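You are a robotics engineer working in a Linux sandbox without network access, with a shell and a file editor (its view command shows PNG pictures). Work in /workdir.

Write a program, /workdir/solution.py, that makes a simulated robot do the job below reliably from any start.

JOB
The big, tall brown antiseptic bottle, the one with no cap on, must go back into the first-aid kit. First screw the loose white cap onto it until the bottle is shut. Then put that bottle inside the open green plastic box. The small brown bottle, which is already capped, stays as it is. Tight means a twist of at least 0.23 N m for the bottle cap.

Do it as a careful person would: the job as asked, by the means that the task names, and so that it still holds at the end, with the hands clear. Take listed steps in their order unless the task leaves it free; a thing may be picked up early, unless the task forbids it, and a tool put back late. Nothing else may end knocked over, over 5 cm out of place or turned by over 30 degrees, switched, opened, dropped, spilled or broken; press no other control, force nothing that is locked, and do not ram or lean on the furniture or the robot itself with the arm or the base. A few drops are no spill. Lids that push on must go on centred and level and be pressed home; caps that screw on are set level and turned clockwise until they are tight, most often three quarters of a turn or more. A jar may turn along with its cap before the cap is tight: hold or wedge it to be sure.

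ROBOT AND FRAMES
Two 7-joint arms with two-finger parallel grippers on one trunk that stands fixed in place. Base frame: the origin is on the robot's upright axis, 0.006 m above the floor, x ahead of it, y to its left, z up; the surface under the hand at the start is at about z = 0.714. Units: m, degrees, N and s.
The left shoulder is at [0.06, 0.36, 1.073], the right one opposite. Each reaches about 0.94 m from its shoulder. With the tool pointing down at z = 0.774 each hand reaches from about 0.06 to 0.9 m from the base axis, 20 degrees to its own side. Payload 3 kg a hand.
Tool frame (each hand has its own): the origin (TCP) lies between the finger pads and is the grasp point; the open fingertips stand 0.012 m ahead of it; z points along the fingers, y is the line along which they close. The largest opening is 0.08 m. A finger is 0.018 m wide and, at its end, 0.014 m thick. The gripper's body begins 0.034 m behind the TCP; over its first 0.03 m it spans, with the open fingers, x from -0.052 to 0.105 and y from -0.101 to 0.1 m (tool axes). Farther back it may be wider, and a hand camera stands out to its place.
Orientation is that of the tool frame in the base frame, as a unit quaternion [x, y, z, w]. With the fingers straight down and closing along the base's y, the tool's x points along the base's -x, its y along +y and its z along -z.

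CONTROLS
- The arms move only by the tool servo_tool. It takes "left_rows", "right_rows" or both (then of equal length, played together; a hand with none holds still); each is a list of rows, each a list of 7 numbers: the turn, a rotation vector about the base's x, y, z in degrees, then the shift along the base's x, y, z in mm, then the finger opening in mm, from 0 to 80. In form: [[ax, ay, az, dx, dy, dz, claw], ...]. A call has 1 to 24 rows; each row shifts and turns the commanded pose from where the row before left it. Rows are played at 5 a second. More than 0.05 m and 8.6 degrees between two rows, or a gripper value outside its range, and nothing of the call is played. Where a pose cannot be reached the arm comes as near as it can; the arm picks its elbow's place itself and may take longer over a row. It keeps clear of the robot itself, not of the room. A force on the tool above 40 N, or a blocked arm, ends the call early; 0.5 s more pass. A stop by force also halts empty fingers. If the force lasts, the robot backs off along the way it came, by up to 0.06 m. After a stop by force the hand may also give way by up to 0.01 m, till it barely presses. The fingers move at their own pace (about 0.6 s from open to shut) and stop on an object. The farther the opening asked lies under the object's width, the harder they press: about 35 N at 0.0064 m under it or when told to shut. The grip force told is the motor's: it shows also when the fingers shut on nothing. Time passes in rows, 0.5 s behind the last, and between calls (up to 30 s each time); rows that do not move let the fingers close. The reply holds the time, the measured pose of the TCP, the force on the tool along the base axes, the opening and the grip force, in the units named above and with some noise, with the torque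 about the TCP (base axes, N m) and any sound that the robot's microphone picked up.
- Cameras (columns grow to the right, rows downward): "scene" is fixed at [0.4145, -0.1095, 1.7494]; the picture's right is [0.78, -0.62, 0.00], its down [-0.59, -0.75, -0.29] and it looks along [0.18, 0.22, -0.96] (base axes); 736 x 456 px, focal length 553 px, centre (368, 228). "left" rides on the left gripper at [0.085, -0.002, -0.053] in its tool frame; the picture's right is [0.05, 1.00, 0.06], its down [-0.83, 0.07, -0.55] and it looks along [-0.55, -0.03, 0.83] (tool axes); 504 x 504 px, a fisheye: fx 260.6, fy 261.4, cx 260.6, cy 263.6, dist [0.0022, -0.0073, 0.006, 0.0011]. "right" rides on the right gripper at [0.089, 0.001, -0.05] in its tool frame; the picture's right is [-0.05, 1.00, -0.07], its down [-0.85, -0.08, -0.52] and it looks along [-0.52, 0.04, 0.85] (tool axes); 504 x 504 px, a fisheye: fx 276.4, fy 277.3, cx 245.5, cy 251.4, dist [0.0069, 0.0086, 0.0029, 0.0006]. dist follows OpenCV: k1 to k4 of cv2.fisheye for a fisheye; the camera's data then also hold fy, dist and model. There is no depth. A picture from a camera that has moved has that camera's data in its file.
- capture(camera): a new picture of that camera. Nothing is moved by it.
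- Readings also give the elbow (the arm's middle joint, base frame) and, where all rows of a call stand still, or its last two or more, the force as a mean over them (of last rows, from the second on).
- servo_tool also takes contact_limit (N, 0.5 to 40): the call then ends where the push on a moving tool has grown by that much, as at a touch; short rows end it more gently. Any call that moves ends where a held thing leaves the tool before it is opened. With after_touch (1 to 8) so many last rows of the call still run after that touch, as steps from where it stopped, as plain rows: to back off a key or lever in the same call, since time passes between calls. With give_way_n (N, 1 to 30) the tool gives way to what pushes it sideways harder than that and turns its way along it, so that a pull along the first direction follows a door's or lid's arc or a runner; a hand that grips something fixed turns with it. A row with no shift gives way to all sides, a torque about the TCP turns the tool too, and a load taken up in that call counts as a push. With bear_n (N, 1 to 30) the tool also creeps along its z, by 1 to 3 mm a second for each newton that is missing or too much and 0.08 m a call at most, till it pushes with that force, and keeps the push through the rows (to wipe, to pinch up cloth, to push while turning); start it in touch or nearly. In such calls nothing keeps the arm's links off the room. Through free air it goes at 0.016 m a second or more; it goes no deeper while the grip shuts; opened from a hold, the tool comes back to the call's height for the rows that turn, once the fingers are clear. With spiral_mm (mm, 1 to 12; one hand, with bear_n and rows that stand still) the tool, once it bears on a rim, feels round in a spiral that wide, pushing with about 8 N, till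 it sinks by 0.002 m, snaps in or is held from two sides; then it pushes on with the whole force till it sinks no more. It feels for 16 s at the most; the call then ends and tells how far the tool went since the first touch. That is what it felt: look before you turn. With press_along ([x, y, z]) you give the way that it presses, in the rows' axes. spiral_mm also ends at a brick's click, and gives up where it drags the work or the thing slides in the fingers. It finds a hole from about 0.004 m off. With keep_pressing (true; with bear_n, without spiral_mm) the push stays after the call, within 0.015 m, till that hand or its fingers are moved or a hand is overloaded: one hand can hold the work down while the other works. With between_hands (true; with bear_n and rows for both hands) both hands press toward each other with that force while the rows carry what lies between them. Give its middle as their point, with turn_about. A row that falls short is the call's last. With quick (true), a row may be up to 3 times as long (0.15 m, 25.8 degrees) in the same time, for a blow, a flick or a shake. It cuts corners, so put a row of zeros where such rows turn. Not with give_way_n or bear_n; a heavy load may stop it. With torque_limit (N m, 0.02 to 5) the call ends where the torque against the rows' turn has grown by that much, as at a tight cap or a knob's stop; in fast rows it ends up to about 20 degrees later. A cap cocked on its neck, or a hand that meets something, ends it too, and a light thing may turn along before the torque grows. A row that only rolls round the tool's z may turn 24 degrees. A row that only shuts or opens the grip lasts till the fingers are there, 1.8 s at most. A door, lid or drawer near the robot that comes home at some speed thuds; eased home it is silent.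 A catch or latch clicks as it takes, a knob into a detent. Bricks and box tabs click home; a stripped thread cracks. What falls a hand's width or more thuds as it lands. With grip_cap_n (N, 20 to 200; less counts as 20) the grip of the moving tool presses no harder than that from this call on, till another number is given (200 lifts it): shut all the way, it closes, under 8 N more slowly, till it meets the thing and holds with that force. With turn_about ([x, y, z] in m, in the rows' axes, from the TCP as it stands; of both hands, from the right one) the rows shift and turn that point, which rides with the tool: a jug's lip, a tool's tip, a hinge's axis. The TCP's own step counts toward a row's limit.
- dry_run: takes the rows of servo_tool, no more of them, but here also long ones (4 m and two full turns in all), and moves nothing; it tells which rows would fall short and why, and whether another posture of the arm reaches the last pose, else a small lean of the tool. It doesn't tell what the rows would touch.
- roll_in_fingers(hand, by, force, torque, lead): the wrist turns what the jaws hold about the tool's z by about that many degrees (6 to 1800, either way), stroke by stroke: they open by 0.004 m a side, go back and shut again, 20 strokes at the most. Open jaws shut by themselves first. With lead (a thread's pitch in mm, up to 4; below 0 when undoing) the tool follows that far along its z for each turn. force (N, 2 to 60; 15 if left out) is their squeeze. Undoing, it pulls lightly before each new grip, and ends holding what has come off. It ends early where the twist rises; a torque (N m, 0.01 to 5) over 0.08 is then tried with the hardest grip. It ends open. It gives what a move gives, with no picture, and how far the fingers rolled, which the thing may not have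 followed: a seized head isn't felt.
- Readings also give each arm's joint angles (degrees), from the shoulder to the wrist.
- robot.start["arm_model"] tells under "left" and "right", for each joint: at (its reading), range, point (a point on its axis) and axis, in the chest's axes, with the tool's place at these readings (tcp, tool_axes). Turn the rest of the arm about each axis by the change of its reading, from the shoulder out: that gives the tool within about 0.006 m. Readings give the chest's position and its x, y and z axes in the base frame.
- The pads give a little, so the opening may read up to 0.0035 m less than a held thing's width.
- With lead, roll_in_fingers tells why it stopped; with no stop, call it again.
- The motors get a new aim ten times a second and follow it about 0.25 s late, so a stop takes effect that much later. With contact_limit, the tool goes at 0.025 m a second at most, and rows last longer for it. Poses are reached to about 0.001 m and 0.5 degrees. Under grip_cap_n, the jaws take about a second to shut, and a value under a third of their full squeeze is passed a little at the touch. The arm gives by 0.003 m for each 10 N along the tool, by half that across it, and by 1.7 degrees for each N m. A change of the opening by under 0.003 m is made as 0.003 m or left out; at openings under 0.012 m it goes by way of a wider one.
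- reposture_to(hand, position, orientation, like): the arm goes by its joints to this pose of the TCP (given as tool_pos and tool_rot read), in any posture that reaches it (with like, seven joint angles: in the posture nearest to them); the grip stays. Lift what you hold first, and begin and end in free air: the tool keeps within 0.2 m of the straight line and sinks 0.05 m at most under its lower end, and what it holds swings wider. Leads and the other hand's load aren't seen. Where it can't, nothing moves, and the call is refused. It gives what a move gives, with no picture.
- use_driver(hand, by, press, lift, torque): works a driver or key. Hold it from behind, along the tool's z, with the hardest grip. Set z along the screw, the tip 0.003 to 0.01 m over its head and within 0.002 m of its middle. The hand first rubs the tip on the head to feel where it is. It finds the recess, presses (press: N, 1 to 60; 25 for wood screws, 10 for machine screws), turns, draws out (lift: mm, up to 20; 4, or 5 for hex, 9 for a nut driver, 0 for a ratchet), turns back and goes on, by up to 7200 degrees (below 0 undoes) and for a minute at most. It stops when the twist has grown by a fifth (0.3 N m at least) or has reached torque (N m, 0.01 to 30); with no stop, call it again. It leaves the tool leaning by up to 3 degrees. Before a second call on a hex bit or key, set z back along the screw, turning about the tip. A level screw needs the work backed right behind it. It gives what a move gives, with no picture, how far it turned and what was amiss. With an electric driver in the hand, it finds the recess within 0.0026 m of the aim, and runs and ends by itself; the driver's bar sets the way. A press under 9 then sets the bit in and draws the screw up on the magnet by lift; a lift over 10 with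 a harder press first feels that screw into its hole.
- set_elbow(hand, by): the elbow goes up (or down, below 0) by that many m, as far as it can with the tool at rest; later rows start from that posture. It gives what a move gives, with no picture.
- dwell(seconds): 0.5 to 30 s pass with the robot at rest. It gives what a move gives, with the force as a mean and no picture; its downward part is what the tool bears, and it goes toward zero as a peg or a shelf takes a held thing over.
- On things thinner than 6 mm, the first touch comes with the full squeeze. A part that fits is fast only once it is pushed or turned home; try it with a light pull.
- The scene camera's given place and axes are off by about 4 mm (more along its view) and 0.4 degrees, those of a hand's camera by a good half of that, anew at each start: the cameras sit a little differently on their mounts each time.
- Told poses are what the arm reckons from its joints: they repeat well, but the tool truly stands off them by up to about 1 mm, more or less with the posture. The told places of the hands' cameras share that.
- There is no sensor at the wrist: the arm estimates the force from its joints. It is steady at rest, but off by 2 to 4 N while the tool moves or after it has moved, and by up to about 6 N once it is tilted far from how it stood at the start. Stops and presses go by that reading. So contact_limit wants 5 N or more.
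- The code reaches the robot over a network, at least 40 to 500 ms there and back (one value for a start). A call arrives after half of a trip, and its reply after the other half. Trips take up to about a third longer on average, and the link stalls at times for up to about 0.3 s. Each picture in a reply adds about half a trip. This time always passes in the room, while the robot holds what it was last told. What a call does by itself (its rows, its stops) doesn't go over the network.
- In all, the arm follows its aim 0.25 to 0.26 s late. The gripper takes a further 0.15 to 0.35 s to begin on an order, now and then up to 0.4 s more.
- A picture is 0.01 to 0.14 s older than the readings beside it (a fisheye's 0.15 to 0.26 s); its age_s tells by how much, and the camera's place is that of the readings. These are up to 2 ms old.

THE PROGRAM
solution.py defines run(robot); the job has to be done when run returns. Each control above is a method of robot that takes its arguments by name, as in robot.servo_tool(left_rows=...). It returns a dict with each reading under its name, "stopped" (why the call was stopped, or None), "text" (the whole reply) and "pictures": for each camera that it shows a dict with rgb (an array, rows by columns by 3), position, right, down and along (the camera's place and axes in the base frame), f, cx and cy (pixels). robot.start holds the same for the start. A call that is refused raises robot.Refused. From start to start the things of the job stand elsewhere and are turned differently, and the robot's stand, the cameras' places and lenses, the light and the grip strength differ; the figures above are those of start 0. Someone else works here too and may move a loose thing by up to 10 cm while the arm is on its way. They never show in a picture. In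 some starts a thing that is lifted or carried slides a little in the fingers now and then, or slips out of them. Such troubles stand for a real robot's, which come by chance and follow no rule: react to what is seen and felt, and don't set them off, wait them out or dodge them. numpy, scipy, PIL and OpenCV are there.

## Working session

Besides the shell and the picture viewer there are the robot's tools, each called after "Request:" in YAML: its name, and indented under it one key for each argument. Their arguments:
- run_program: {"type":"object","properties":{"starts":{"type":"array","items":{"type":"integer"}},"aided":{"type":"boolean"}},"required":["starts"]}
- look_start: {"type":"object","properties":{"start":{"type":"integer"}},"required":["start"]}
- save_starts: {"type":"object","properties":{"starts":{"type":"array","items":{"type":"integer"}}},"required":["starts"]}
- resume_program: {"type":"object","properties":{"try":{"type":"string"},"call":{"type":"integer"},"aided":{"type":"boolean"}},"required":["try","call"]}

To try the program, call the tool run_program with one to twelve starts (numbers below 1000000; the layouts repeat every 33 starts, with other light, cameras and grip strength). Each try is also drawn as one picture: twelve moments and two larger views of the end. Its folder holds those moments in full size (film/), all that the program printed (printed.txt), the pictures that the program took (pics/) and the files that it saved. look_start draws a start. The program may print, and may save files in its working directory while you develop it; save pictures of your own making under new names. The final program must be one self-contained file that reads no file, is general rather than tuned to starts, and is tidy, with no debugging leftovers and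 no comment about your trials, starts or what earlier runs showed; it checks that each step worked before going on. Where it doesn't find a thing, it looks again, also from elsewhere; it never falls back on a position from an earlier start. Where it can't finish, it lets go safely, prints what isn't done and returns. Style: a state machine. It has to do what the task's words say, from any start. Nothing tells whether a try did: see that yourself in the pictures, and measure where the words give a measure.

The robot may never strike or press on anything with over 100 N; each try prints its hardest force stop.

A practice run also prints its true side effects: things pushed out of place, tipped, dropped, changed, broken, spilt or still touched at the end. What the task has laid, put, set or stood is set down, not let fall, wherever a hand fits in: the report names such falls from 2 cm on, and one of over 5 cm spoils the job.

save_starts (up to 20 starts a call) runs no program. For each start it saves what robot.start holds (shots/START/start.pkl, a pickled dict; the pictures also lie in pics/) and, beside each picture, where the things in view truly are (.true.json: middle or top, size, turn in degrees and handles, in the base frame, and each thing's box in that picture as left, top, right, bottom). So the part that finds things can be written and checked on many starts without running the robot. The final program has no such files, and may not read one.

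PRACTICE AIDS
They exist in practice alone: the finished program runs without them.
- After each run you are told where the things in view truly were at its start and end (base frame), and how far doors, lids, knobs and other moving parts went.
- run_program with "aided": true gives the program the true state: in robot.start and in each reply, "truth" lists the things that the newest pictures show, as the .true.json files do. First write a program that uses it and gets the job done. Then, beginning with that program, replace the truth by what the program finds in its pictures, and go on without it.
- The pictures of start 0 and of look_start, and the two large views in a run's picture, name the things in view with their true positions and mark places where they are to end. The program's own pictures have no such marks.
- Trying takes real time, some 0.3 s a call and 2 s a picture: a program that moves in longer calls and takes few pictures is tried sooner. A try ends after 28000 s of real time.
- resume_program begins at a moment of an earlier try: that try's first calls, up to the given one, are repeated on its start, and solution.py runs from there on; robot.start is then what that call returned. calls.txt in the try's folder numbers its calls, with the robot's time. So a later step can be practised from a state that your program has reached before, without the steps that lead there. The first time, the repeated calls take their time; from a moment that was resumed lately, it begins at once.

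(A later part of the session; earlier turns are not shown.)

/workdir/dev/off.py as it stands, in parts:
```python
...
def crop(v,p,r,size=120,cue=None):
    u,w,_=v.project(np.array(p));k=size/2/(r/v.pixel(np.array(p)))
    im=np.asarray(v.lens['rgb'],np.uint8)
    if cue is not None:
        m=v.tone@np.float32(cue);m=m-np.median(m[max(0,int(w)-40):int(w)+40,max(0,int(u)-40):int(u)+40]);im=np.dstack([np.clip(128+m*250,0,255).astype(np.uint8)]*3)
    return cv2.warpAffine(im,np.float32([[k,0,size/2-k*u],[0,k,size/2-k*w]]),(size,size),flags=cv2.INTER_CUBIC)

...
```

```bash
cd /workdir && cat src/job.py | grep -vE '^\s*(note|peek)\(' | sed -n 301,600p
```

```text
        lined_up = not thing.lying or abs(wrap(bearing(thing.axis) - TIPPING)) < 40
        return lined_up and apart(thing.origin, self.spare_spot) < 0.08

    def cap_at_hand(self):
        grip = Pose(self.cap.origin, self.left.mid_azimuth)
        return self.cap.upright and grip.pos[1] > self.work_spot[1] + 0.13 and self.clears_box(grip)

    def choose_spots(self):
        """Chooses a bare spot in reach of both hands for the bottle, and a spare one beside it."""
        if self.bottle.upright:
            self.table = self.bottle.origin[2]
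        wanted = self.above((0.45, np.clip(self.box.origin[1] - 0.17, -0.2, -0.08)), 0)
        self.work_spot = bare_table(self.views, wanted, self.bottle.origin)
        self.spare_spot = self.work_spot + heading(90) * 0.21
        return self.plan

    # ------------------------------------------------------------ states that put right what has fallen

    def clear_cap(self):
        """Decides how to get at a cap that is not at hand: the bottle may have to stand aside first."""
        def room(place):
            return min(apart(place, self.cap.origin), apart(place, self.spare_spot))

        if room(self.bottle.origin) > ELBOW_ROOM:
            return self.tip_cap if self.can_be_tipped(self.cap) and not self.cap.upright else self.fetch_cap
        places = self.work_spot + np.outer(np.arange(0, 0.5, 0.02), heading(-90))
        self.next_stand = next(place for place in places if room(place) > ELBOW_ROOM + 0.01)
        return self.stand_bottle

    def fetch_cap(self):
        if not self.fetch(self.cap, self.cap.origin + UP * 0.005, LOWEST_LEANING, CAP_WIDTH - 0.001, 4, CAP_FORCE):
            return self.give_up("the cap lies where no hand gets at it")
        return self.check_cap

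    def tip_cap(self):
        """Tips the cap over its edge, from its top onto its side or from its side onto its rim."""
        hand, azimuth = self.make_way(self.left), bearing(self.cap.axis) if self.cap.lying else TIPPING
        grip = Pose(self.above(self.cap.origin, LOWEST_LEANING), azimuth, -20)
        rest = Pose(self.above(self.spare_spot, LOWEST_LEANING + 0.001), TIPPING, 50)
        hand.park()
        if self.approach(hand, grip) and hand.pick_up(grip, CAP_WIDTH, CAP_FORCE):
            hand.set_down(rest if hand.carry(0.02, rest) else grip)
            self.cap.origin = hand.let_go_at
        hand.park()
        return self.check_cap

    def fetch_bottle(self):
        """Takes the lying bottle by its body or, where that fails, by one of its ends."""
        bottle, (depth, breadth), (_, height, top_width) = self.bottle, lying_size(self.bottle), self.bottle_top()
        holds = [(bottle.origin + bottle.axis * along + UP * 0.002, width)
                 for along, width in ((BODY_MIDDLE, breadth), (height - 0.011, top_width), (0.015, breadth))]
        place, width = min(holds, key=lambda hold: self.misses(hold[0], bearing(bottle.axis)))
        if not self.fetch(bottle, place, depth / 2 + 0.002, width, 2, 200):
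            return self.give_up("the bottle lies where no hand gets at it")
        self.overview()
        return self.find_bottle

    def raise_bottle(self):
        """Takes the lying bottle by its top and swings it up about the edge of its foot."""
        hand, way = self.make_way(self.left), bearing(self.bottle.axis)
        _, height, width = self.bottle_top()
        edge = self.above(self.bottle.origin, 0)
        grip = Pose(edge + heading(way) * (height - 0.011) + UP * (lying_size(self.bottle)[0] / 2 + 0.002), way, -20)
        arm = (grip.pos - edge) @ grip.axes
        arc = [Pose(edge + attitude(way, lean) @ arm, way, lean) for lean in range(-5, 71, 15)]
        hand.park()
        if not hand.reaches(grip.raised(CLEAR), grip, *arc):
            return self.fetch_bottle
        if self.approach(hand, grip) and hand.pick_up(grip, width):
            hand.set_down(arc[-1] if all(hand.move(*pose.raised(0.002)) for pose in arc) else grip)
        hand.park()
        return self.check_bottle

    # ------------------------------------------------------------ states that do the job

    def stand_bottle(self):
        """Stands the bottle on its next place with a narrow side toward the right hand."""
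        disc, height, width = self.bottle_top()
        top, yaw = self.bottle.origin + UP * height, self.bottle.yaw
        start, end = top - UP * 0.009, self.above(self.next_stand, height - 0.009)
        move = self.choose_move(start, end, (yaw, yaw + 180), wrap(90 - yaw, 180))
        if not move:
            return self.give_up("the bottle is out of reach")
        hand, grip, rest = move
        detour = grip._replace(pos=np.array([end[0], *start[1:]]))
        way = max([rest], [detour, rest], key=lambda way: min(0.06, nearest_pass([grip, *way], self.cap.origin)))
        self.approach(hand, grip)
        seen = sight(self.look(hand), disc, top)
        unmoved = apart(seen.origin, top) < 0.005 if seen else grip.lean > 0
        if unmoved and hand.pick_up(grip, width):
            hand.set_down(rest if hand.carry(0.025, *way) else grip, tall=True)
            self.bottle.origin = hand.let_go_at
        return self.check_bottle

    def hold_bottle(self):
        """The right hand takes the bottle's body from the side, its camera underneath, while the left one watches."""
        def comes_to(pose):
            hand.move(*pose)
            seen = sight(self.look(self.left), MOUTH, foot + UP * BOTTLE_HEIGHT)
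            return seen and apart(seen.origin, foot) < 0.006

        hand, foot = self.right, self.bottle.origin
        azimuth = 270 + wrap(self.bottle.yaw - 90, 180)
        grip = Pose(foot + heading(azimuth) * 0.014 + UP * 0.078, azimuth, -60)
        beside = grip.backed(0.07)
        self.make_way(self.left).travel(self.above(foot, CLEAR), self.left.mid_azimuth, over=self.table + CLEAR)
        if not (comes_to(beside.raised(0.1)) and comes_to(beside) and hand.pick_up(grip, BODY_WIDTH)):
            hand.park()
            return self.check_bottle
        hand.move(*grip.raised(0.002))
        hand.move(*grip.raised(-0.0015))
        hand.taken_at, self.holding = None, True
        return self.measure_mouth

    def measure_mouth(self):
        self.mouth, _ = self.study(self.left, MOUTH, self.above(self.bottle.origin, BOTTLE_HEIGHT))
        return self.check_bottle if self.mouth is None else self.pick_cap

    def pick_cap(self):
        hand = self.left
        top = self.spot(hand, CAP_TOP, self.above(self.cap.origin, CAP_HEIGHT))
        if top is None:
            return self.check_cap
        self.cap.origin = top - UP * CAP_HEIGHT / 2
        self.cap_top = self.study(hand, CAP_TOP, top)[0] if self.cap_at_hand() else None
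        if self.cap_top is None:
            return self.check_cap
        grip = Pose(self.cap_top + UP * (LOWEST - CAP_HEIGHT), hand.mid_azimuth)
        hand.claw = 50.0
        hand.settle(*grip)
        if not hand.pick_up(grip, CAP_WIDTH, CAP_FORCE):
            return self.check_cap
        hand.taken_at = Pose(hand.pos, hand.azimuth)
        return self.seat_cap

    def seat_cap(self):
        """Lowers the cap over the neck. The fingers open only once it has gone down over it."""
        hand, grip = self.left, self.left.taken_at
        seated_top = self.mouth + UP * (SEATED_HEIGHT - BOTTLE_HEIGHT)
        seat = grip._replace(pos=seated_top + (grip.pos - self.cap_top) * [0, 1, 1])
        hover = seat.raised(0.055)
        if (hand.move([*grip.pos[:2], hover.pos[2]], step=0.025) and hand.move(*hover, step=0.025)
                and hand.settle(*seat.raised(0.032), within=0.0003)):
            level = seat.pos[2] + slide_in_fingers(self.look(hand), hand.pos + UP * (CAP_HEIGHT / 2 - LOWEST))
            hand.move(*seat.raised(-0.001), step=0.002, contact_limit=6)
            if hand.pos[2] > level + 0.004 and not hand.empty:
                hand.press(10, spiral_mm=3)
            if hand.pos[2] < level + 0.007 or hand.empty:
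                hand.let_go()
                return self.check_seat
            hand.move(*hover, step=0.01)
        hand.set_down(grip)
        self.cap.origin = hand.let_go_at
        return self.check_seat if apart(self.cap.origin, self.mouth) < 0.02 else self.check_cap

    def check_seat(self):
        for _ in range(2):
            self.cap_top, _ = self.study(self.left, CAP_TOP, self.mouth + UP * (SEATED_HEIGHT - BOTTLE_HEIGHT))
            if self.cap_top is not None:
                return self.screw_cap
        self.cap.origin = self.mouth
        return self.check_cap

    def screw_cap(self):
        """Turns the cap stroke by stroke until it is clearly tight. The grip grows if the pads slip short of that."""
        lowest, twists = self.mouth[2] + CAPPED_HEIGHT - BOTTLE_HEIGHT, np.zeros(0)
        while len(twists) < 14 and np.sum(np.maximum(twists - TIGHT, 0)) < 4 * TWIST_NOISE:
            height = max(self.cap_top[2] - 0.0005 * len(twists), lowest)
            slips = int(np.sum(np.abs(twists - TIGHT) < 2 * TWIST_NOISE))
            twists = np.append(twists, self.stroke(height, 64 - len(twists), CAP_FORCE + min(12, 4 * slips)))
        self.left.let_go()
        print(f"The cap took a twist of {twists.max():.2f} N m.")
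        return self.check_shut if twists.max() > TIGHT else self.check_seat

    def check_shut(self):
        """A cap that is tight but stands high is cocked on its thread: it is turned back and screwed on anew."""
        top, _ = self.study(self.left, CAP_TOP, self.cap_top)
        if top is None:
            return self.check_seat
        self.shut = top[2] - self.mouth[2] < CAPPED_HEIGHT - BOTTLE_HEIGHT + 0.0018
        if self.shut:
            self.release()
            return self.choose_berth
        for _ in range(3):
            self.stroke(top[2], -60, CAP_FORCE + 15)
        self.left.let_go()
        return self.check_seat

    def choose_berth(self):
        """Looks into the box for a bare part of its floor."""
        hand, azimuth = self.make_way(self.left), bearing(self.box.origin - LEFT_SHOULDER)
        lookout = self.above(self.box.origin, 0.21) - heading(azimuth) * 0.1 + heading(azimuth + 90) * 0.03
        hand.travel(lookout, azimuth, 40, over=self.table + CLEAR)
        view = self.look(hand)
        box = sight_box(view, self.above(self.box.origin, 0), self.box.axes)
        if not box:
            return self.find_box
        self.box, self.berth = box, bare_floor(view, box)
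        return self.pick_bottle

    def pick_bottle(self):
        """Takes the bottle by its cap, so that it will stand lengthwise in the box."""
        hand, top = self.left, self.above(self.bottle.origin, CAPPED_HEIGHT)
        for lean, swing in CARRYING:
            stow = Pose(self.berth + UP * (CAPPED_HEIGHT - 0.013), bearing(self.berth - LEFT_SHOULDER) + swing, lean)
            grip = Pose(top - UP * 0.01, stow.azimuth + 90 + wrap(self.bottle.yaw - self.box.yaw - 90, 180), lean)
            if hand.reaches(grip.backed(0.08).raised(0.045), grip.raised(OVER_RIM), stow.raised(OVER_RIM), stow):
                break
        else:
            return self.bring_nearer
        self.approach(hand, grip.backed(0.01).raised(0.01))
        seen = sight(self.look(hand), CAP_TOP, top)
        unmoved = seen and apart(seen.origin, top) < 0.008
        if unmoved and hand.pick_up(grip._replace(pos=seen.origin - UP * 0.01), CAP_WIDTH):
            self.stow = stow
            return self.stow_bottle
        return self.check_bottle

    def bring_nearer(self):
        """Has the bottle stood on the spare spot, where the left hand has more ways to take it."""
        if self.work_spot is self.spare_spot:
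            return self.give_up("the box is out of reach")
        self.left.park()
        self.work_spot = self.spare_spot
        return self.check_bottle

    def stow_bottle(self):
        hand, grip, rest = self.left, self.left.taken_at, self.stow
        arrived = hand.carry(OVER_RIM, rest)
        box = sight_box(self.look(hand), self.box.origin, self.box.axes) if arrived else None
        if box and apart(box.origin, self.box.origin) < 0.012:
            hand.set_down(rest, tall=True)
            return self.check_stowed
        hand.set_down(grip, tall=True)
        self.bottle.origin = hand.let_go_at
        return self.check_bottle

    def check_stowed(self):
        hand = self.left
        hand.move(hand.goal + UP * 0.03)
        seen = sight(self.look(hand), CAP_TOP, self.berth + UP * CAPPED_HEIGHT)
        hand.move(hand.goal - heading(hand.azimuth) * 0.1 + UP * 0.05)
        if seen and apart(seen.origin, self.berth) < 0.03:
            return self.finish
        self.overview()
        return self.find_bottle

    def finish(self):
        self.left.park()
        self.right.park()
        print("Done: the bottle is shut and in the box.")

    def report(self, reason):
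        lacking = "not seen in the box" if self.shut else "neither shut nor in the box"
        print(f"Stopped, as {reason}. Not done: the bottle is {lacking}.")

    def give_up(self, reason):
        self.report(reason)
        try:
            for hand in (self.left, self.right):
                if hand.taken_at:
                    hand.set_down(hand.taken_at)
            if self.holding:
                self.left.let_go()
                self.release()
            self.left.park()
            self.right.park()
        except self.robot.Refused as refusal:
            print("The hands could not be cleared:", refusal)


def run(robot):
    Job(robot).run()
```

```bash
cd /workdir && cmp solution.py dev/final_v5.py && echo "solution.py is the final v5 build" && tail -4 solution.py
```

```text
solution.py is the final v5 build


def run(robot):
    Job(robot).run()
```

Request:
run_program:
  starts: [5000,5001,5002,5003,5004,5005,5006,5007,5008,5009,5010,5011]

```text
start 5000: the program ran to its end; ended at 802 s after 558 calls; force stops 1, the hardest at 40 N; side effects: none; picture: runs/056_start5000/film.png
truly, at the start (base frame, m): antiseptic bottle middle [0.631, 0.104, 0.793], turned 171.0 degrees; first-aid box middle [0.862, 0.118, 0.764], turned -88.0 degrees; bottle cap middle [0.599, 0.157, 0.737], turned -104.0 degrees; tablet strip middle [0.745, 0.231, 0.73], turned 6.0 degrees; bottle cap middle [0.779, 0.159, 0.742], turned 2.0 degrees; tape spool middle [0.804, 0.256, 0.74], turned -88.0 degrees; short tablet strip middle [0.799, 0.174, 0.745], turned 91.0 degrees; tablet strip middle [0.773, -0.034, 0.74], turned -82.0 degrees; antiseptic bottle middle [0.78, 0.116, 0.742], turned 2.0 degrees; plaster pack middle [0.762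, -0.034, 0.732], turned -82.0 degrees
truly, at the end (base frame, m): antiseptic bottle middle [0.867, 0.154, 0.796], turned -178.0 degrees; first-aid box middle [0.862, 0.118, 0.764], turned -88.0 degrees; bottle cap middle [0.867, 0.154, 0.855], turned -43.0 degrees; tablet strip middle [0.745, 0.231, 0.73], turned 6.0 degrees
truly, parts that move: left bench drawer slides from 0 (shut) to 330 (open) mm: 0 at the start, 0 to 0 on the way, 0 at the end
state: prepare
state: find_box
state: find_table
state: plan
state: find_cap
state: plan
state: find_bottle
state: plan
state: choose_spots
state: plan
state: stand_bottle
state: check_bottle
state: plan
state: hold_bottle
state: measure_mouth
state: pick_cap
state: seat_cap
The load has slipped out of the left hand.
state: check_cap
state: plan
state: clear_cap
state: stand_bottle
state: check_bottle
state: plan
state: clear_cap
state: fetch_cap
state: check_cap
state: plan
state: clear_cap
state: fetch_cap
state: check_cap
state: plan
state: clear_cap
state: tip_cap
state: check_cap
state: plan
state: stand_bottle
state: check_bottle
state: plan
state: hold_bottle
state: measure_mouth
state: pick_cap
state: seat_cap
state: check_seat
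state: screw_cap
The cap took a twist of 0.34 N m.
state: check_shut
state: choose_berth
state: pick_bottle
state: stow_bottle
The load has slipped out of the left hand.
state: check_bottle
state: plan
state: find_bottle
state: plan
state: fetch_bottle
state: find_bottle
state: plan
state: raise_bottle
state: check_bottle
state: plan
state: stand_bottle
state: check_bottle
state: plan
state: choose_berth
state: pick_bottle
state: stow_bottle
state: check_stowed
state: finish
Done: the bottle is shut and in the box.

start 5001: the program ran to its end; ended at 297 s after 209 calls; force stops 0; side effects: none; picture: runs/056_start5001/film.png
truly, at the start (base frame, m): antiseptic bottle middle [0.615, -0.032, 0.791], turned 157.0 degrees; first-aid box middle [0.857, -0.028, 0.762], turned -92.0 degrees; tablet strip middle [0.714, -0.168, 0.738], turned -100.0 degrees; plaster pack middle [0.704, -0.166, 0.731], turned -100.0 degrees; tube cap middle [0.829, -0.198, 0.736], turned 3.0 degrees; ointment tube middle [0.827, -0.16, 0.731], turned 3.0 degrees; bottle cap middle [0.588, 0.036, 0.736], turned -133.0 degrees; antiseptic bottle middle [0.775, -0.024, 0.741], turned -2.0 degrees; crepe bandage middle [0.879, -0.152, 0.747]; tablet strip middle [0.748, 0.094, 0.728], turned 1.0 degrees; medicine spoon middle [0.824, -0.079, 0.732], turned -91.0 degrees; tape spool middle [0.809, 0.114, 0.739], turned -93.0 degrees; vitamin strip middle [0.834, -0.04, 0.731], turned -92.0 degrees; empty foil wrapper middle [0.858, -0.059, 0.735], its own corners [[0.826, -0.051, 0.734], [0.834, -0.081, 0.735], [0.89, -0.067, 0.734], [0.883, -0.037, 0.733]], 100% lying open; bottle cap middle [0.777, 0.019, 0.741], turned -2.0 degrees; short tablet strip middle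 [0.798, 0.033, 0.744], turned 87.0 degrees
truly, at the end (base frame, m): antiseptic bottle middle [0.865, 0.006, 0.794], turned -4.0 degrees; first-aid box middle [0.857, -0.028, 0.762], turned -92.0 degrees
state: prepare
state: find_box
state: find_table
state: plan
state: find_cap
state: plan
state: find_bottle
state: plan
state: choose_spots
state: plan
state: stand_bottle
state: check_bottle
state: plan
state: hold_bottle
state: measure_mouth
state: pick_cap
state: seat_cap
state: check_seat
state: screw_cap
The cap took a twist of 0.40 N m.
state: check_shut
state: choose_berth
state: pick_bottle
state: stow_bottle
state: check_stowed
state: finish
Done: the bottle is shut and in the box.

start 5002: the program ran to its end; ended at 816 s after 500 calls; force stops 0; side effects: none; picture: runs/056_start5002/film.png
truly, at the start (base frame, m): antiseptic bottle middle [0.529, 0.14, 0.781], turned -111.0 degrees; first-aid box middle [0.82, 0.064, 0.752], turned -86.0 degrees; tablet strip middle [0.72, -0.082, 0.728], turned -121.0 degrees; plaster pack middle [0.711, -0.076, 0.72], turned -121.0 degrees; tube cap middle [0.813, -0.108, 0.725], turned 10.0 degrees; bottle cap middle [0.546, 0.076, 0.725], turned -52.0 degrees; antiseptic bottle middle [0.738, 0.058, 0.73], turned 5.0 degrees; ointment tube middle [0.806, -0.071, 0.72], turned 10.0 degrees; medicine spoon middle [0.794, 0.009, 0.721], turned -84.0 degrees; crepe bandage middle [0.857, -0.058, 0.737]
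truly, at the end (base frame, m): antiseptic bottle middle [0.822, 0.098, 0.784], turned -176.0 degrees; first-aid box middle [0.82, 0.064, 0.752], turned -86.0 degrees; bottle cap middle [0.822, 0.098, 0.843], turned 110.0 degrees; tablet strip middle [0.698, 0.171, 0.718], turned 8.0 degrees
state: prepare
state: find_box
state: find_table
state: plan
state: find_cap
state: plan
state: find_bottle
state: plan
state: choose_spots
state: plan
state: stand_bottle
The load has slipped out of the left hand.
state: check_bottle
state: plan
state: stand_bottle
The load has slipped out of the left hand.
state: check_bottle
state: plan
state: stand_bottle
state: check_bottle
state: plan
state: hold_bottle
state: measure_mouth
state: pick_cap
state: seat_cap
The load has slipped out of the left hand.
state: check_cap
state: plan
state: clear_cap
state: fetch_cap
The load has slipped out of the left hand.
state: check_cap
state: plan
state: clear_cap
state: stand_bottle
state: check_bottle
state: plan
state: clear_cap
state: fetch_cap
state: check_cap
state: plan
state: clear_cap
state: tip_cap
state: check_cap
state: plan
state: clear_cap
state: tip_cap
state: check_cap
state: plan
state: stand_bottle
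The load has slipped out of the right hand.
state: check_bottle
state: plan
state: stand_bottle
state: check_bottle
state: plan
state: hold_bottle
state: measure_mouth
state: pick_cap
state: seat_cap
state: check_seat
state: screw_cap
The cap took a twist of 0.40 N m.
state: check_shut
state: choose_berth
state: pick_bottle
state: stow_bottle
state: check_stowed
state: finish
Done: the bottle is shut and in the box.

start 5003: the program ran to its end; ended at 304 s after 198 calls; force stops 0; side effects: none; picture: runs/056_start5003/film.png
truly, at the start (base frame, m): antiseptic bottle middle [0.372, 0.102, 0.795], turned 57.0 degrees; first-aid box middle [0.785, 0.086, 0.766], turned -86.0 degrees; tablet strip middle [0.707, -0.066, 0.742], turned -81.0 degrees; plaster pack middle [0.697, -0.067, 0.734], turned -81.0 degrees; tablet strip middle [0.664, 0.194, 0.732], turned 8.0 degrees; bottle cap middle [0.514, 0.118, 0.739], turned -40.0 degrees; tape spool middle [0.722, 0.221, 0.743], turned -86.0 degrees; tube cap middle [0.777, -0.086, 0.739], turned 10.0 degrees; ointment tube middle [0.77, -0.049, 0.735], turned 10.0 degrees; crepe bandage middle [0.821, -0.036, 0.751]; eye drop carton middle [0.762, 0.217, 0.743], turned -88.0 degrees; antiseptic bottle middle [0.704, 0.081, 0.744], turned 4.0 degrees; bottle cap middle [0.701, 0.123, 0.744], turned 4.0 degrees; short tablet strip middle [0.72, 0.139, 0.747], turned 93.0 degrees; medicine spoon middle [0.759, 0.031, 0.735], turned -85.0 degrees; cotton wool wad middle [0.741, 0.166, 0.738]
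truly, at the end (base frame, m): antiseptic bottle middle [0.789, 0.121, 0.798], turned 4.0 degrees; first-aid box middle [0.785, 0.086, 0.766], turned -86.0 degrees; bottle cap middle [0.789, 0.121, 0.857], turned -124.0 degrees; tablet strip middle [0.664, 0.194, 0.732], turned 8.0 degrees; tape spool middle [0.722, 0.221, 0.743], turned -86.0 degrees; eye drop carton middle [0.762, 0.217, 0.743], turned -88.0 degrees; short tablet strip middle [0.72, 0.139, 0.747], turned 93.0 degrees; bottle cap middle [0.701, 0.123, 0.744], turned 4.0 degrees; cotton wool wad middle [0.741, 0.166, 0.738]
state: prepare
state: find_box
state: find_table
state: plan
state: find_cap
state: plan
state: find_bottle
state: plan
state: choose_spots
state: plan
state: stand_bottle
state: check_bottle
state: plan
state: hold_bottle
state: measure_mouth
state: pick_cap
state: seat_cap
state: check_seat
state: screw_cap
The cap took a twist of 0.39 N m.
state: check_shut
state: choose_berth
state: pick_bottle
state: stow_bottle
state: check_stowed
state: finish
Done: the bottle is shut and in the box.

start 5004: the program ran to its end; ended at 719 s after 455 calls; force stops 0; side effects: none; picture: runs/056_start5004/film.png
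truly, at the start (base frame, m): antiseptic bottle middle [0.604, -0.004, 0.784], turned 77.0 degrees; first-aid box middle [0.776, 0.162, 0.755], turned -83.0 degrees; bottle cap middle [0.506, 0.179, 0.728], turned -65.0 degrees; tablet strip middle [0.649, 0.264, 0.721], turned 11.0 degrees; tablet strip middle [0.704, 0.031, 0.731], turned -82.0 degrees; plaster pack middle [0.694, 0.03, 0.723], turned -83.0 degrees; bottle cap middle [0.689, 0.195, 0.733], turned 7.0 degrees; tube cap middle [0.777, -0.011, 0.729], turned 13.0 degrees; tape spool middle [0.706, 0.293, 0.731], turned -83.0 degrees; short tablet strip middle [0.708, 0.212, 0.736], turned 97.0 degrees; ointment tube middle [0.769, 0.027, 0.724], turned 13.0 degrees; antiseptic bottle middle [0.695, 0.152, 0.733], turned 7.0 degrees; cotton wool wad middle [0.728, 0.245, 0.727]; eye drop carton middle [0.746, 0.292, 0.732], turned -85.0 degrees; cut tablet strip middle [0.723, 0.185, 0.723], turned -83.0 degrees; crepe bandage middle [0.819, 0.042, 0.74]
truly, at the end (base frame, m): antiseptic bottle middle [0.778, 0.197, 0.787], turned 4.0 degrees; first-aid box middle [0.776, 0.162, 0.755], turned -83.0 degrees; bottle cap middle [0.778, 0.197, 0.846], turned -38.0 degrees; tablet strip middle [0.649, 0.264, 0.721], turned 11.0 degrees; tape spool middle [0.706, 0.293, 0.731], turned -83.0 degrees; bottle cap middle [0.689, 0.195, 0.733], turned 7.0 degrees; short tablet strip middle [0.708, 0.212, 0.736], turned 97.0 degrees; cotton wool wad middle [0.728, 0.245, 0.727]; eye drop carton middle [0.746, 0.292, 0.732], turned -85.0 degrees; antiseptic bottle middle [0.695, 0.152, 0.733], turned 7.0 degrees; cut tablet strip middle [0.723, 0.185, 0.723], turned -83.0 degrees
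state: prepare
state: find_box
state: find_table
state: plan
state: find_cap
state: plan
state: find_bottle
state: plan
state: choose_spots
state: plan
state: stand_bottle
state: check_bottle
state: plan
state: hold_bottle
state: measure_mouth
state: pick_cap
state: seat_cap
The load has slipped out of the left hand.
state: check_cap
state: plan
state: clear_cap
state: fetch_cap
state: check_cap
state: plan
state: clear_cap
state: tip_cap
state: check_cap
state: plan
state: clear_cap
state: tip_cap
The load has slipped out of the left hand.
state: check_cap
state: plan
state: hold_bottle
state: measure_mouth
state: pick_cap
state: seat_cap
The load has slipped out of the left hand.
state: check_cap
state: plan
state: clear_cap
state: tip_cap
state: check_cap
state: plan
state: clear_cap
state: tip_cap
The load has slipped out of the left hand.
state: check_cap
state: plan
state: hold_bottle
state: measure_mouth
state: pick_cap
state: seat_cap
state: check_seat
state: screw_cap
The cap took a twist of 0.37 N m.
state: check_shut
state: choose_berth
state: pick_bottle
state: stow_bottle
state: check_stowed
state: finish
Done: the bottle is shut and in the box.

start 5005: the program ran to its end; ended at 291 s after 209 calls; force stops 0; side effects: none; picture: runs/056_start5005/film.png
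truly, at the start (base frame, m): antiseptic bottle middle [0.367, 0.022, 0.794], turned 52.0 degrees; first-aid box middle [0.782, 0.054, 0.765], turned -89.0 degrees; tablet strip middle [0.635, -0.081, 0.741], turned -148.0 degrees; plaster pack middle [0.63, -0.072, 0.733], turned -148.0 degrees; tube cap middle [0.765, -0.118, 0.738], turned 7.0 degrees; tablet strip middle [0.655, 0.168, 0.73], turned 18.0 degrees; bottle cap middle [0.518, 0.084, 0.738], turned -82.0 degrees; ointment tube middle [0.76, -0.08, 0.733], turned 7.0 degrees; tape spool middle [0.725, 0.192, 0.741], turned -89.0 degrees; crepe bandage middle [0.812, -0.069, 0.749]; bottle cap middle [0.699, 0.096, 0.743], turned 1.0 degrees; short tablet strip middle [0.719, 0.11, 0.746], turned 91.0 degrees; eye drop carton middle [0.765, 0.186, 0.743], turned -91.0 degrees; cotton wool wad middle [0.744, 0.143, 0.736]; medicine spoon middle [0.752, 0.001, 0.734], turned -87.0 degrees; antiseptic bottle middle [0.7, 0.053, 0.743], turned 1.0 degrees
truly, at the end (base frame, m): antiseptic bottle middle [0.787, 0.089, 0.797], turned 0.0 degrees; first-aid box middle [0.782, 0.054, 0.765], turned -89.0 degrees; bottle cap middle [0.787, 0.089, 0.856], turned -173.0 degrees; tablet strip middle [0.655, 0.168, 0.73], turned 18.0 degrees; tape spool middle [0.725, 0.192, 0.741], turned -89.0 degrees; eye drop carton middle [0.765, 0.186, 0.743], turned -91.0 degrees; short tablet strip middle [0.719, 0.11, 0.746], turned 91.0 degrees
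state: prepare
state: find_box
state: find_table
state: plan
state: find_cap
state: plan
state: find_bottle
state: plan
state: choose_spots
state: plan
state: stand_bottle
state: check_bottle
state: plan
state: hold_bottle
state: measure_mouth
state: pick_cap
state: seat_cap
state: check_seat
state: screw_cap
The cap took a twist of 0.45 N m.
state: check_shut
state: choose_berth
state: pick_bottle
state: stow_bottle
state: check_stowed
state: finish
Done: the bottle is shut and in the box.

start 5006: the program ran to its end; ended at 336 s after 225 calls; force stops 0; side effects: none; picture: runs/056_start5006/film.png
truly, at the start (base frame, m): antiseptic bottle middle [0.501, 0.045, 0.789], turned 144.0 degrees; first-aid box middle [0.86, 0.033, 0.76], turned -93.0 degrees; tablet strip middle [0.734, -0.124, 0.737], turned -43.0 degrees; plaster pack middle [0.726, -0.131, 0.729], turned -43.0 degrees; tube cap middle [0.829, -0.136, 0.733], turned 2.0 degrees; ointment tube middle [0.827, -0.098, 0.729], turned 2.0 degrees; crepe bandage middle [0.88, -0.092, 0.745]; antiseptic bottle middle [0.778, 0.039, 0.739], turned -3.0 degrees; medicine spoon middle [0.826, -0.017, 0.73], turned -92.0 degrees; empty foil wrapper middle [0.861, 0.002, 0.732], its own corners [[0.829, 0.01, 0.732], [0.836, -0.02, 0.733], [0.893, -0.007, 0.732], [0.886, 0.023, 0.731]], 100% lying open; vitamin strip middle [0.837, 0.021, 0.729], turned -93.0 degrees; bottle cap middle [0.587, 0.089, 0.734], turned -69.0 degrees; bottle cap middle [0.781, 0.082, 0.739], turned -3.0 degrees; cut tablet strip middle [0.812, 0.066, 0.729], turned -93.0 degrees; short tablet strip middle [0.802, 0.094, 0.742], turned 86.0 degrees; tablet strip middle [0.754, 0.156, 0.726], turned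 0.0 degrees
truly, at the end (base frame, m): antiseptic bottle middle [0.868, 0.066, 0.792], turned -5.0 degrees; first-aid box middle [0.86, 0.033, 0.76], turned -93.0 degrees
state: prepare
state: find_box
state: find_table
state: plan
state: find_cap
state: plan
state: find_bottle
state: plan
state: choose_spots
state: plan
state: stand_bottle
state: check_bottle
state: plan
state: hold_bottle
state: measure_mouth
state: pick_cap
state: seat_cap
state: check_seat
state: screw_cap
The cap took a twist of 0.36 N m.
state: check_shut
state: choose_berth
state: pick_bottle
state: stow_bottle
state: check_stowed
state: finish
Done: the bottle is shut and in the box.

start 5007: the program ran to its end; ended at 302 s after 211 calls; force stops 0; side effects: none; picture: runs/056_start5007/film.png
truly, at the start (base frame, m): antiseptic bottle middle [0.518, -0.236, 0.793], turned -86.0 degrees; first-aid box middle [0.81, 0.085, 0.764], turned -89.0 degrees; tablet strip middle [0.694, 0.2, 0.729], turned 5.0 degrees; bottle cap middle [0.545, 0.119, 0.737], turned -70.0 degrees; bottle cap middle [0.727, 0.128, 0.742], turned 1.0 degrees; tape spool middle [0.754, 0.224, 0.739], turned 91.0 degrees; short tablet strip middle [0.747, 0.142, 0.745], turned 90.0 degrees; cotton wool wad middle [0.771, 0.17, 0.735]; antiseptic bottle middle [0.728, 0.085, 0.742], turned 1.0 degrees; eye drop carton middle [0.794, 0.218, 0.741], turned -91.0 degrees; cut tablet strip middle [0.76, 0.114, 0.732], turned -89.0 degrees; vitamin strip middle [0.787, 0.071, 0.733], turned -88.0 degrees; medicine spoon middle [0.78, 0.033, 0.733], turned -88.0 degrees; empty foil wrapper middle [0.813, 0.054, 0.736], its own corners [[0.781, 0.06, 0.736], [0.79, 0.031, 0.736],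 [0.845, 0.048, 0.735], [0.836, 0.078, 0.735]], 100% lying open; cotton bud pouch middle [0.869, 0.213, 0.734]; tablet strip middle [0.702, -0.057, 0.74], turned -120.0 degrees
truly, at the end (base frame, m): antiseptic bottle middle [0.816, 0.12, 0.796], turned 179.0 degrees; first-aid box middle [0.81, 0.085, 0.764], turned -89.0 degrees; bottle cap middle [0.816, 0.12, 0.855], turned -159.0 degrees; tablet strip middle [0.694, 0.2, 0.729], turned 5.0 degrees; tape spool middle [0.754, 0.224, 0.739], turned 91.0 degrees; bottle cap middle [0.727, 0.128, 0.742], turned 1.0 degrees; short tablet strip middle [0.747, 0.142, 0.745], turned 90.0 degrees
state: prepare
state: find_box
state: find_table
state: plan
state: find_cap
state: plan
state: find_bottle
state: plan
state: choose_spots
state: plan
state: stand_bottle
state: check_bottle
state: plan
state: hold_bottle
state: measure_mouth
state: pick_cap
state: seat_cap
state: check_seat
state: screw_cap
The cap took a twist of 0.33 N m.
state: check_shut
state: choose_berth
state: pick_bottle
state: stow_bottle
state: check_stowed
state: finish
Done: the bottle is shut and in the box.

start 5008: the program ran to its end; ended at 318 s after 201 calls; force stops 0; side effects: none; picture: runs/056_start5008/film.png
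truly, at the start (base frame, m): antiseptic bottle middle [0.463, -0.05, 0.78], turned 111.0 degrees; first-aid box middle [0.838, -0.084, 0.751], turned -95.0 degrees; tablet strip middle [0.736, 0.043, 0.716], turned -2.0 degrees; bottle cap middle [0.574, -0.024, 0.724], turned -145.0 degrees; tape spool middle [0.797, 0.06, 0.727], turned -96.0 degrees; bottle cap middle [0.76, -0.033, 0.729], turned -5.0 degrees; short tablet strip middle [0.782, -0.021, 0.732], turned 84.0 degrees; cotton wool wad middle [0.808, 0.008, 0.723]; eye drop carton middle [0.836, 0.05, 0.728], turned -98.0 degrees; tablet strip middle [0.711, -0.238, 0.726], turned -80.0 degrees; plaster pack middle [0.701, -0.239, 0.719], turned -80.0 degrees; antiseptic bottle middle [0.756, -0.076, 0.729], turned -5.0 degrees; cut tablet strip middle [0.791, -0.05, 0.719], turned -95.0 degrees; tube cap middle [0.801, -0.251, 0.724], turned 0.0 degrees; vitamin strip middle [0.814, -0.095, 0.72], turned -95.0 degrees; cotton bud pouch middle [0.911, 0.036, 0.721]
truly, at the end (base frame, m): antiseptic bottle middle [0.847, -0.052, 0.783], turned -5.0 degrees; first-aid box middle [0.838, -0.084, 0.751], turned -95.0 degrees; tablet strip middle [0.711, -0.238, 0.726], turned -80.0 degrees; plaster pack middle [0.701, -0.239, 0.719], turned -80.0 degrees
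state: prepare
state: find_box
state: find_table
state: plan
state: find_cap
state: plan
state: find_bottle
state: plan
state: choose_spots
state: plan
state: stand_bottle
state: check_bottle
state: plan
state: hold_bottle
state: measure_mouth
state: pick_cap
state: seat_cap
state: check_seat
state: screw_cap
The cap took a twist of 0.40 N m.
state: check_shut
state: choose_berth
state: pick_bottle
state: stow_bottle
state: check_stowed
state: finish
Done: the bottle is shut and in the box.

start 5009: the program ran to its end; ended at 303 s after 199 calls; force stops 0; side effects: none; picture: runs/056_start5009/film.png
truly, at the start (base frame, m): antiseptic bottle middle [0.299, -0.118, 0.778], turned -89.0 degrees; first-aid box middle [0.812, -0.064, 0.749], turned -96.0 degrees; bottle cap middle [0.56, 0.012, 0.723], turned -145.0 degrees; tablet strip middle [0.71, 0.064, 0.715], turned -2.0 degrees; tape spool middle [0.772, 0.08, 0.726], turned -96.0 degrees; bottle cap middle [0.734, -0.012, 0.728], turned -5.0 degrees; short tablet strip middle [0.756, 0.0, 0.73], turned 84.0 degrees; cotton wool wad middle [0.782, 0.028, 0.722]; eye drop carton middle [0.811, 0.07, 0.726], turned -98.0 degrees; antiseptic bottle middle [0.73, -0.055, 0.728], turned -5.0 degrees; cut tablet strip middle [0.765, -0.029, 0.718], turned -96.0 degrees; tablet strip middle [0.68, -0.18, 0.725], turned -123.0 degrees; vitamin strip middle [0.788, -0.075, 0.718], turned -95.0 degrees; plaster pack middle [0.672, -0.174, 0.717], turned -124.0 degrees; cotton bud pouch middle [0.885, 0.056, 0.72]; medicine spoon middle [0.776, -0.113, 0.719], turned -94.0 degrees
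truly, at the end (base frame, m): antiseptic bottle middle [0.821, -0.032, 0.781], turned 174.0 degrees; first-aid box middle [0.812, -0.064, 0.749], turned -96.0 degrees
state: prepare
state: find_box
state: find_table
state: plan
state: find_cap
state: plan
state: find_bottle
state: plan
state: choose_spots
state: plan
state: stand_bottle
state: check_bottle
state: plan
state: hold_bottle
state: measure_mouth
state: pick_cap
state: seat_cap
state: check_seat
state: screw_cap
The cap took a twist of 0.42 N m.
state: check_shut
state: choose_berth
state: pick_bottle
state: stow_bottle
state: check_stowed
state: finish
Done: the bottle is shut and in the box.

start 5010: the program ran to its end; ended at 310 s after 211 calls; force stops 0; side effects: none; picture: runs/056_start5010/film.png
truly, at the start (base frame, m): antiseptic bottle middle [0.686, -0.102, 0.781], turned -82.0 degrees; first-aid box middle [0.895, -0.003, 0.752], turned -95.0 degrees; bottle cap middle [0.644, 0.076, 0.725], turned -102.0 degrees
truly, at the end (base frame, m): antiseptic bottle middle [0.902, 0.031, 0.784], turned 174.0 degrees; first-aid box middle [0.895, -0.003, 0.752], turned -95.0 degrees
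state: prepare
state: find_box
state: find_table
state: plan
state: find_cap
state: plan
state: find_bottle
state: plan
state: choose_spots
state: plan
state: stand_bottle
state: check_bottle
state: plan
state: hold_bottle
state: measure_mouth
state: pick_cap
state: seat_cap
state: check_seat
state: screw_cap
The cap took a twist of 0.35 N m.
state: check_shut
state: choose_berth
state: pick_bottle
state: stow_bottle
state: check_stowed
state: finish
Done: the bottle is shut and in the box.

start 5011: the program ran to its end; ended at 347 s after 201 calls; force stops 0; side effects: none; picture: runs/056_start5011/film.png
truly, at the start (base frame, m): antiseptic bottle middle [0.656, -0.228, 0.78], turned 5.0 degrees; first-aid box middle [0.836, 0.098, 0.751], turned -83.0 degrees; bottle cap middle [0.749, 0.132, 0.73], turned 7.0 degrees; short tablet strip middle [0.768, 0.148, 0.733], turned 96.0 degrees; tablet strip middle [0.71, 0.201, 0.717], turned 10.0 degrees; tape spool middle [0.767, 0.23, 0.727], turned -84.0 degrees; bottle cap middle [0.579, 0.106, 0.725], turned -134.0 degrees; cotton wool wad middle [0.788, 0.181, 0.724]; antiseptic bottle middle [0.754, 0.089, 0.73], turned 7.0 degrees; cut tablet strip middle [0.783, 0.122, 0.72], turned -83.0 degrees; eye drop carton middle [0.807, 0.228, 0.728], turned -86.0 degrees; vitamin strip middle [0.815, 0.082, 0.72], turned -83.0 degrees; medicine spoon middle [0.812, 0.042, 0.721], turned -82.0 degrees; empty foil wrapper middle [0.842, 0.067, 0.723], its own corners [[0.81, 0.07, 0.723], [0.822, 0.042, 0.724], [0.875, 0.064, 0.723], [0.863, 0.093, 0.722]], 100% lying open; cotton bud pouch middle [0.883, 0.23, 0.722]; tablet strip middle [0.725, -0.068, 0.727], turned -61.0 degrees
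truly, at the end (base frame, m): antiseptic bottle middle [0.839, 0.133, 0.783], turned 4.0 degrees; first-aid box middle [0.836, 0.098, 0.751], turned -83.0 degrees; bottle cap middle [0.839, 0.133, 0.842], turned 140.0 degrees; tablet strip middle [0.71, 0.201, 0.717], turned 10.0 degrees
state: prepare
state: find_box
state: find_table
state: plan
state: find_cap
state: plan
state: find_bottle
state: plan
state: choose_spots
state: plan
state: stand_bottle
state: check_bottle
state: plan
state: hold_bottle
state: measure_mouth
state: pick_cap
state: seat_cap
state: check_seat
state: screw_cap
The cap took a twist of 0.42 N m.
state: check_shut
state: choose_berth
state: pick_bottle
state: stow_bottle
state: check_stowed
state: finish
Done: the bottle is shut and in the box.
```

```bash
cd /workdir && cmp solution.py dev/final_v5.py && python3 - <<'E'
import glob
from PIL import Image, ImageDraw
runs = sorted(glob.glob('runs/056_*'))
sheet = Image.new('RGB', (4*400, 3*400))
for i, r in enumerate(runs):
    p = sorted(glob.glob(r + '/pics/*_left.png'), key=lambda s: int(s.split('/')[-1].split('_')[0]))[-1]
    im = Image.open(p).convert('RGB').crop((110, 90, 410, 390)).resize((400, 400), Image.LANCZOS)
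    ImageDraw.Draw(im).text((4, 4), r[-4:] + ' ' + p.split('/')[-1], fill='yellow')
    sheet.paste(im, (i % 4 * 400, i // 4 * 400))
sheet.save('/tmp/ends056.png')
E
for r in runs/056_*; do echo "$r: $(awk '/^state/{s=$2} /slipped/{printf "%s ", s}' $r/printed.txt) | $(grep twist $r/printed.txt)"; done
ls runs/056_start5000; grep -n -i -B3 -A3 -E "force|stop" runs/056_start5000/calls.txt | cut -c1-260 | head -60
```

```text
runs/056_start5000: seat_cap stow_bottle  | The cap took a twist of 0.34 N m.
runs/056_start5001:  | The cap took a twist of 0.40 N m.
runs/056_start5002: stand_bottle stand_bottle seat_cap fetch_cap stand_bottle  | The cap took a twist of 0.40 N m.
runs/056_start5003:  | The cap took a twist of 0.39 N m.
runs/056_start5004: seat_cap tip_cap seat_cap tip_cap  | The cap took a twist of 0.37 N m.
runs/056_start5005:  | The cap took a twist of 0.45 N m.
runs/056_start5006:  | The cap took a twist of 0.36 N m.
runs/056_start5007:  | The cap took a twist of 0.33 N m.
runs/056_start5008:  | The cap took a twist of 0.40 N m.
runs/056_start5009:  | The cap took a twist of 0.42 N m.
runs/056_start5010:  | The cap took a twist of 0.35 N m.
runs/056_start5011:  | The cap took a twist of 0.42 N m.
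calls.txt
film
film.png
pics
printed.txt
solution.py
```

View /tmp/ends056.png

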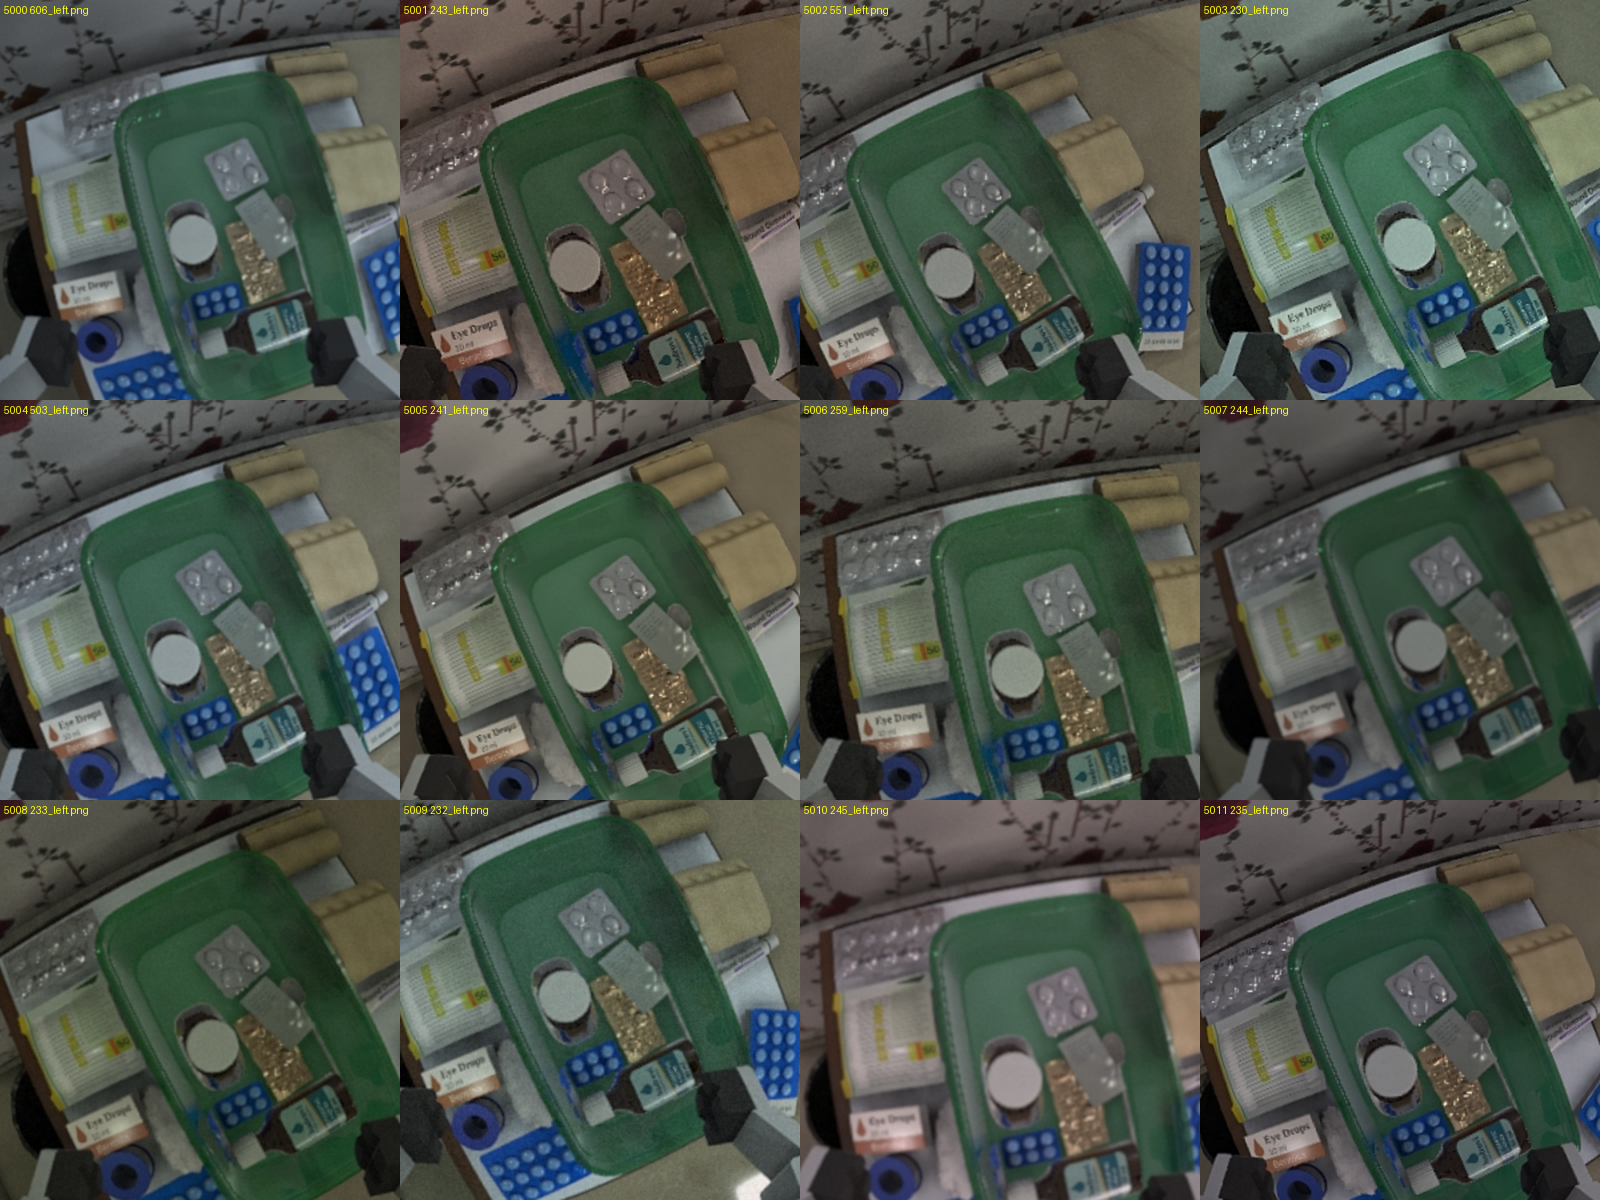

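```bash
cd /workdir && head -5 runs/056_start5000/calls.txt | cut -c1-300; wc -l runs/056_start5000/calls.txt; cat dev/forces.py; echo ------; cat dev/spike.py; echo -----; python3 dev/forces.py runs/056_start5000 2>&1 | tail -20
```

```text
1 3.0 s servo_tool
2 4.1 s dwell
3 4.1 s capture
4 7.4 s servo_tool
5 8.5 s dwell
558 runs/056_start5000/calls.txt
import sys,re,numpy as np
for r in sys.argv[2:]:
    s=''
    for l in open(r+'/log.txt'):
        if l.startswith('== state'): s=l.split()[2]
        m=re.search(r' F (\[.*?\])',l)
        if m and (np.linalg.norm(eval(m[1]))>float(sys.argv[1]) or 'stopped in' in l and 'contact' not in l and 'left the tool' not in l): print(r[-13:],s,re.sub(r' q \[.*?\]','',l.strip())[:260])
------


def stand_bottle(self):
    import re
    disc, height, width = self.bottle_top()
    top, yaw = self.bottle.origin + UP * height, self.bottle.yaw
    start = top - UP * 0.009
    hand, grip, rest = self.choose_move(start, start, (yaw, yaw + 180), 0)
    self.approach(hand, grip); hand.claw = 48.; hand.move(*grip.backed(0.03)); hand.move(*grip, step=0.005)
    rng = np.random.default_rng(1); out = {0: [], 1: [], 2: []}
    for k in range(150):
        v = k % 3
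        hand.jaws(28)
        hand.move(grip.pos + rng.uniform(-.0012, .0012, 3), grip.azimuth + rng.uniform(-5, 5))
        for claw, cap in (((0, 20),), ((21, 200), (0, 20)), ((17, 200), (0, 20)))[v]:
            r = hand.play([[0, 0, 0, 0, 0, 0, claw]], grip_cap_n=cap)
            if r['stopped']: out[v].append((k, claw, re.findall(r'(\d+) N', str(r['stopped']))))
        if hand.empty: print('lost', k); break
    print(out)
    hand.jaws(48); hand.move(*grip.backed(0.06))
Job.stand_bottle = stand_bottle
-----
```

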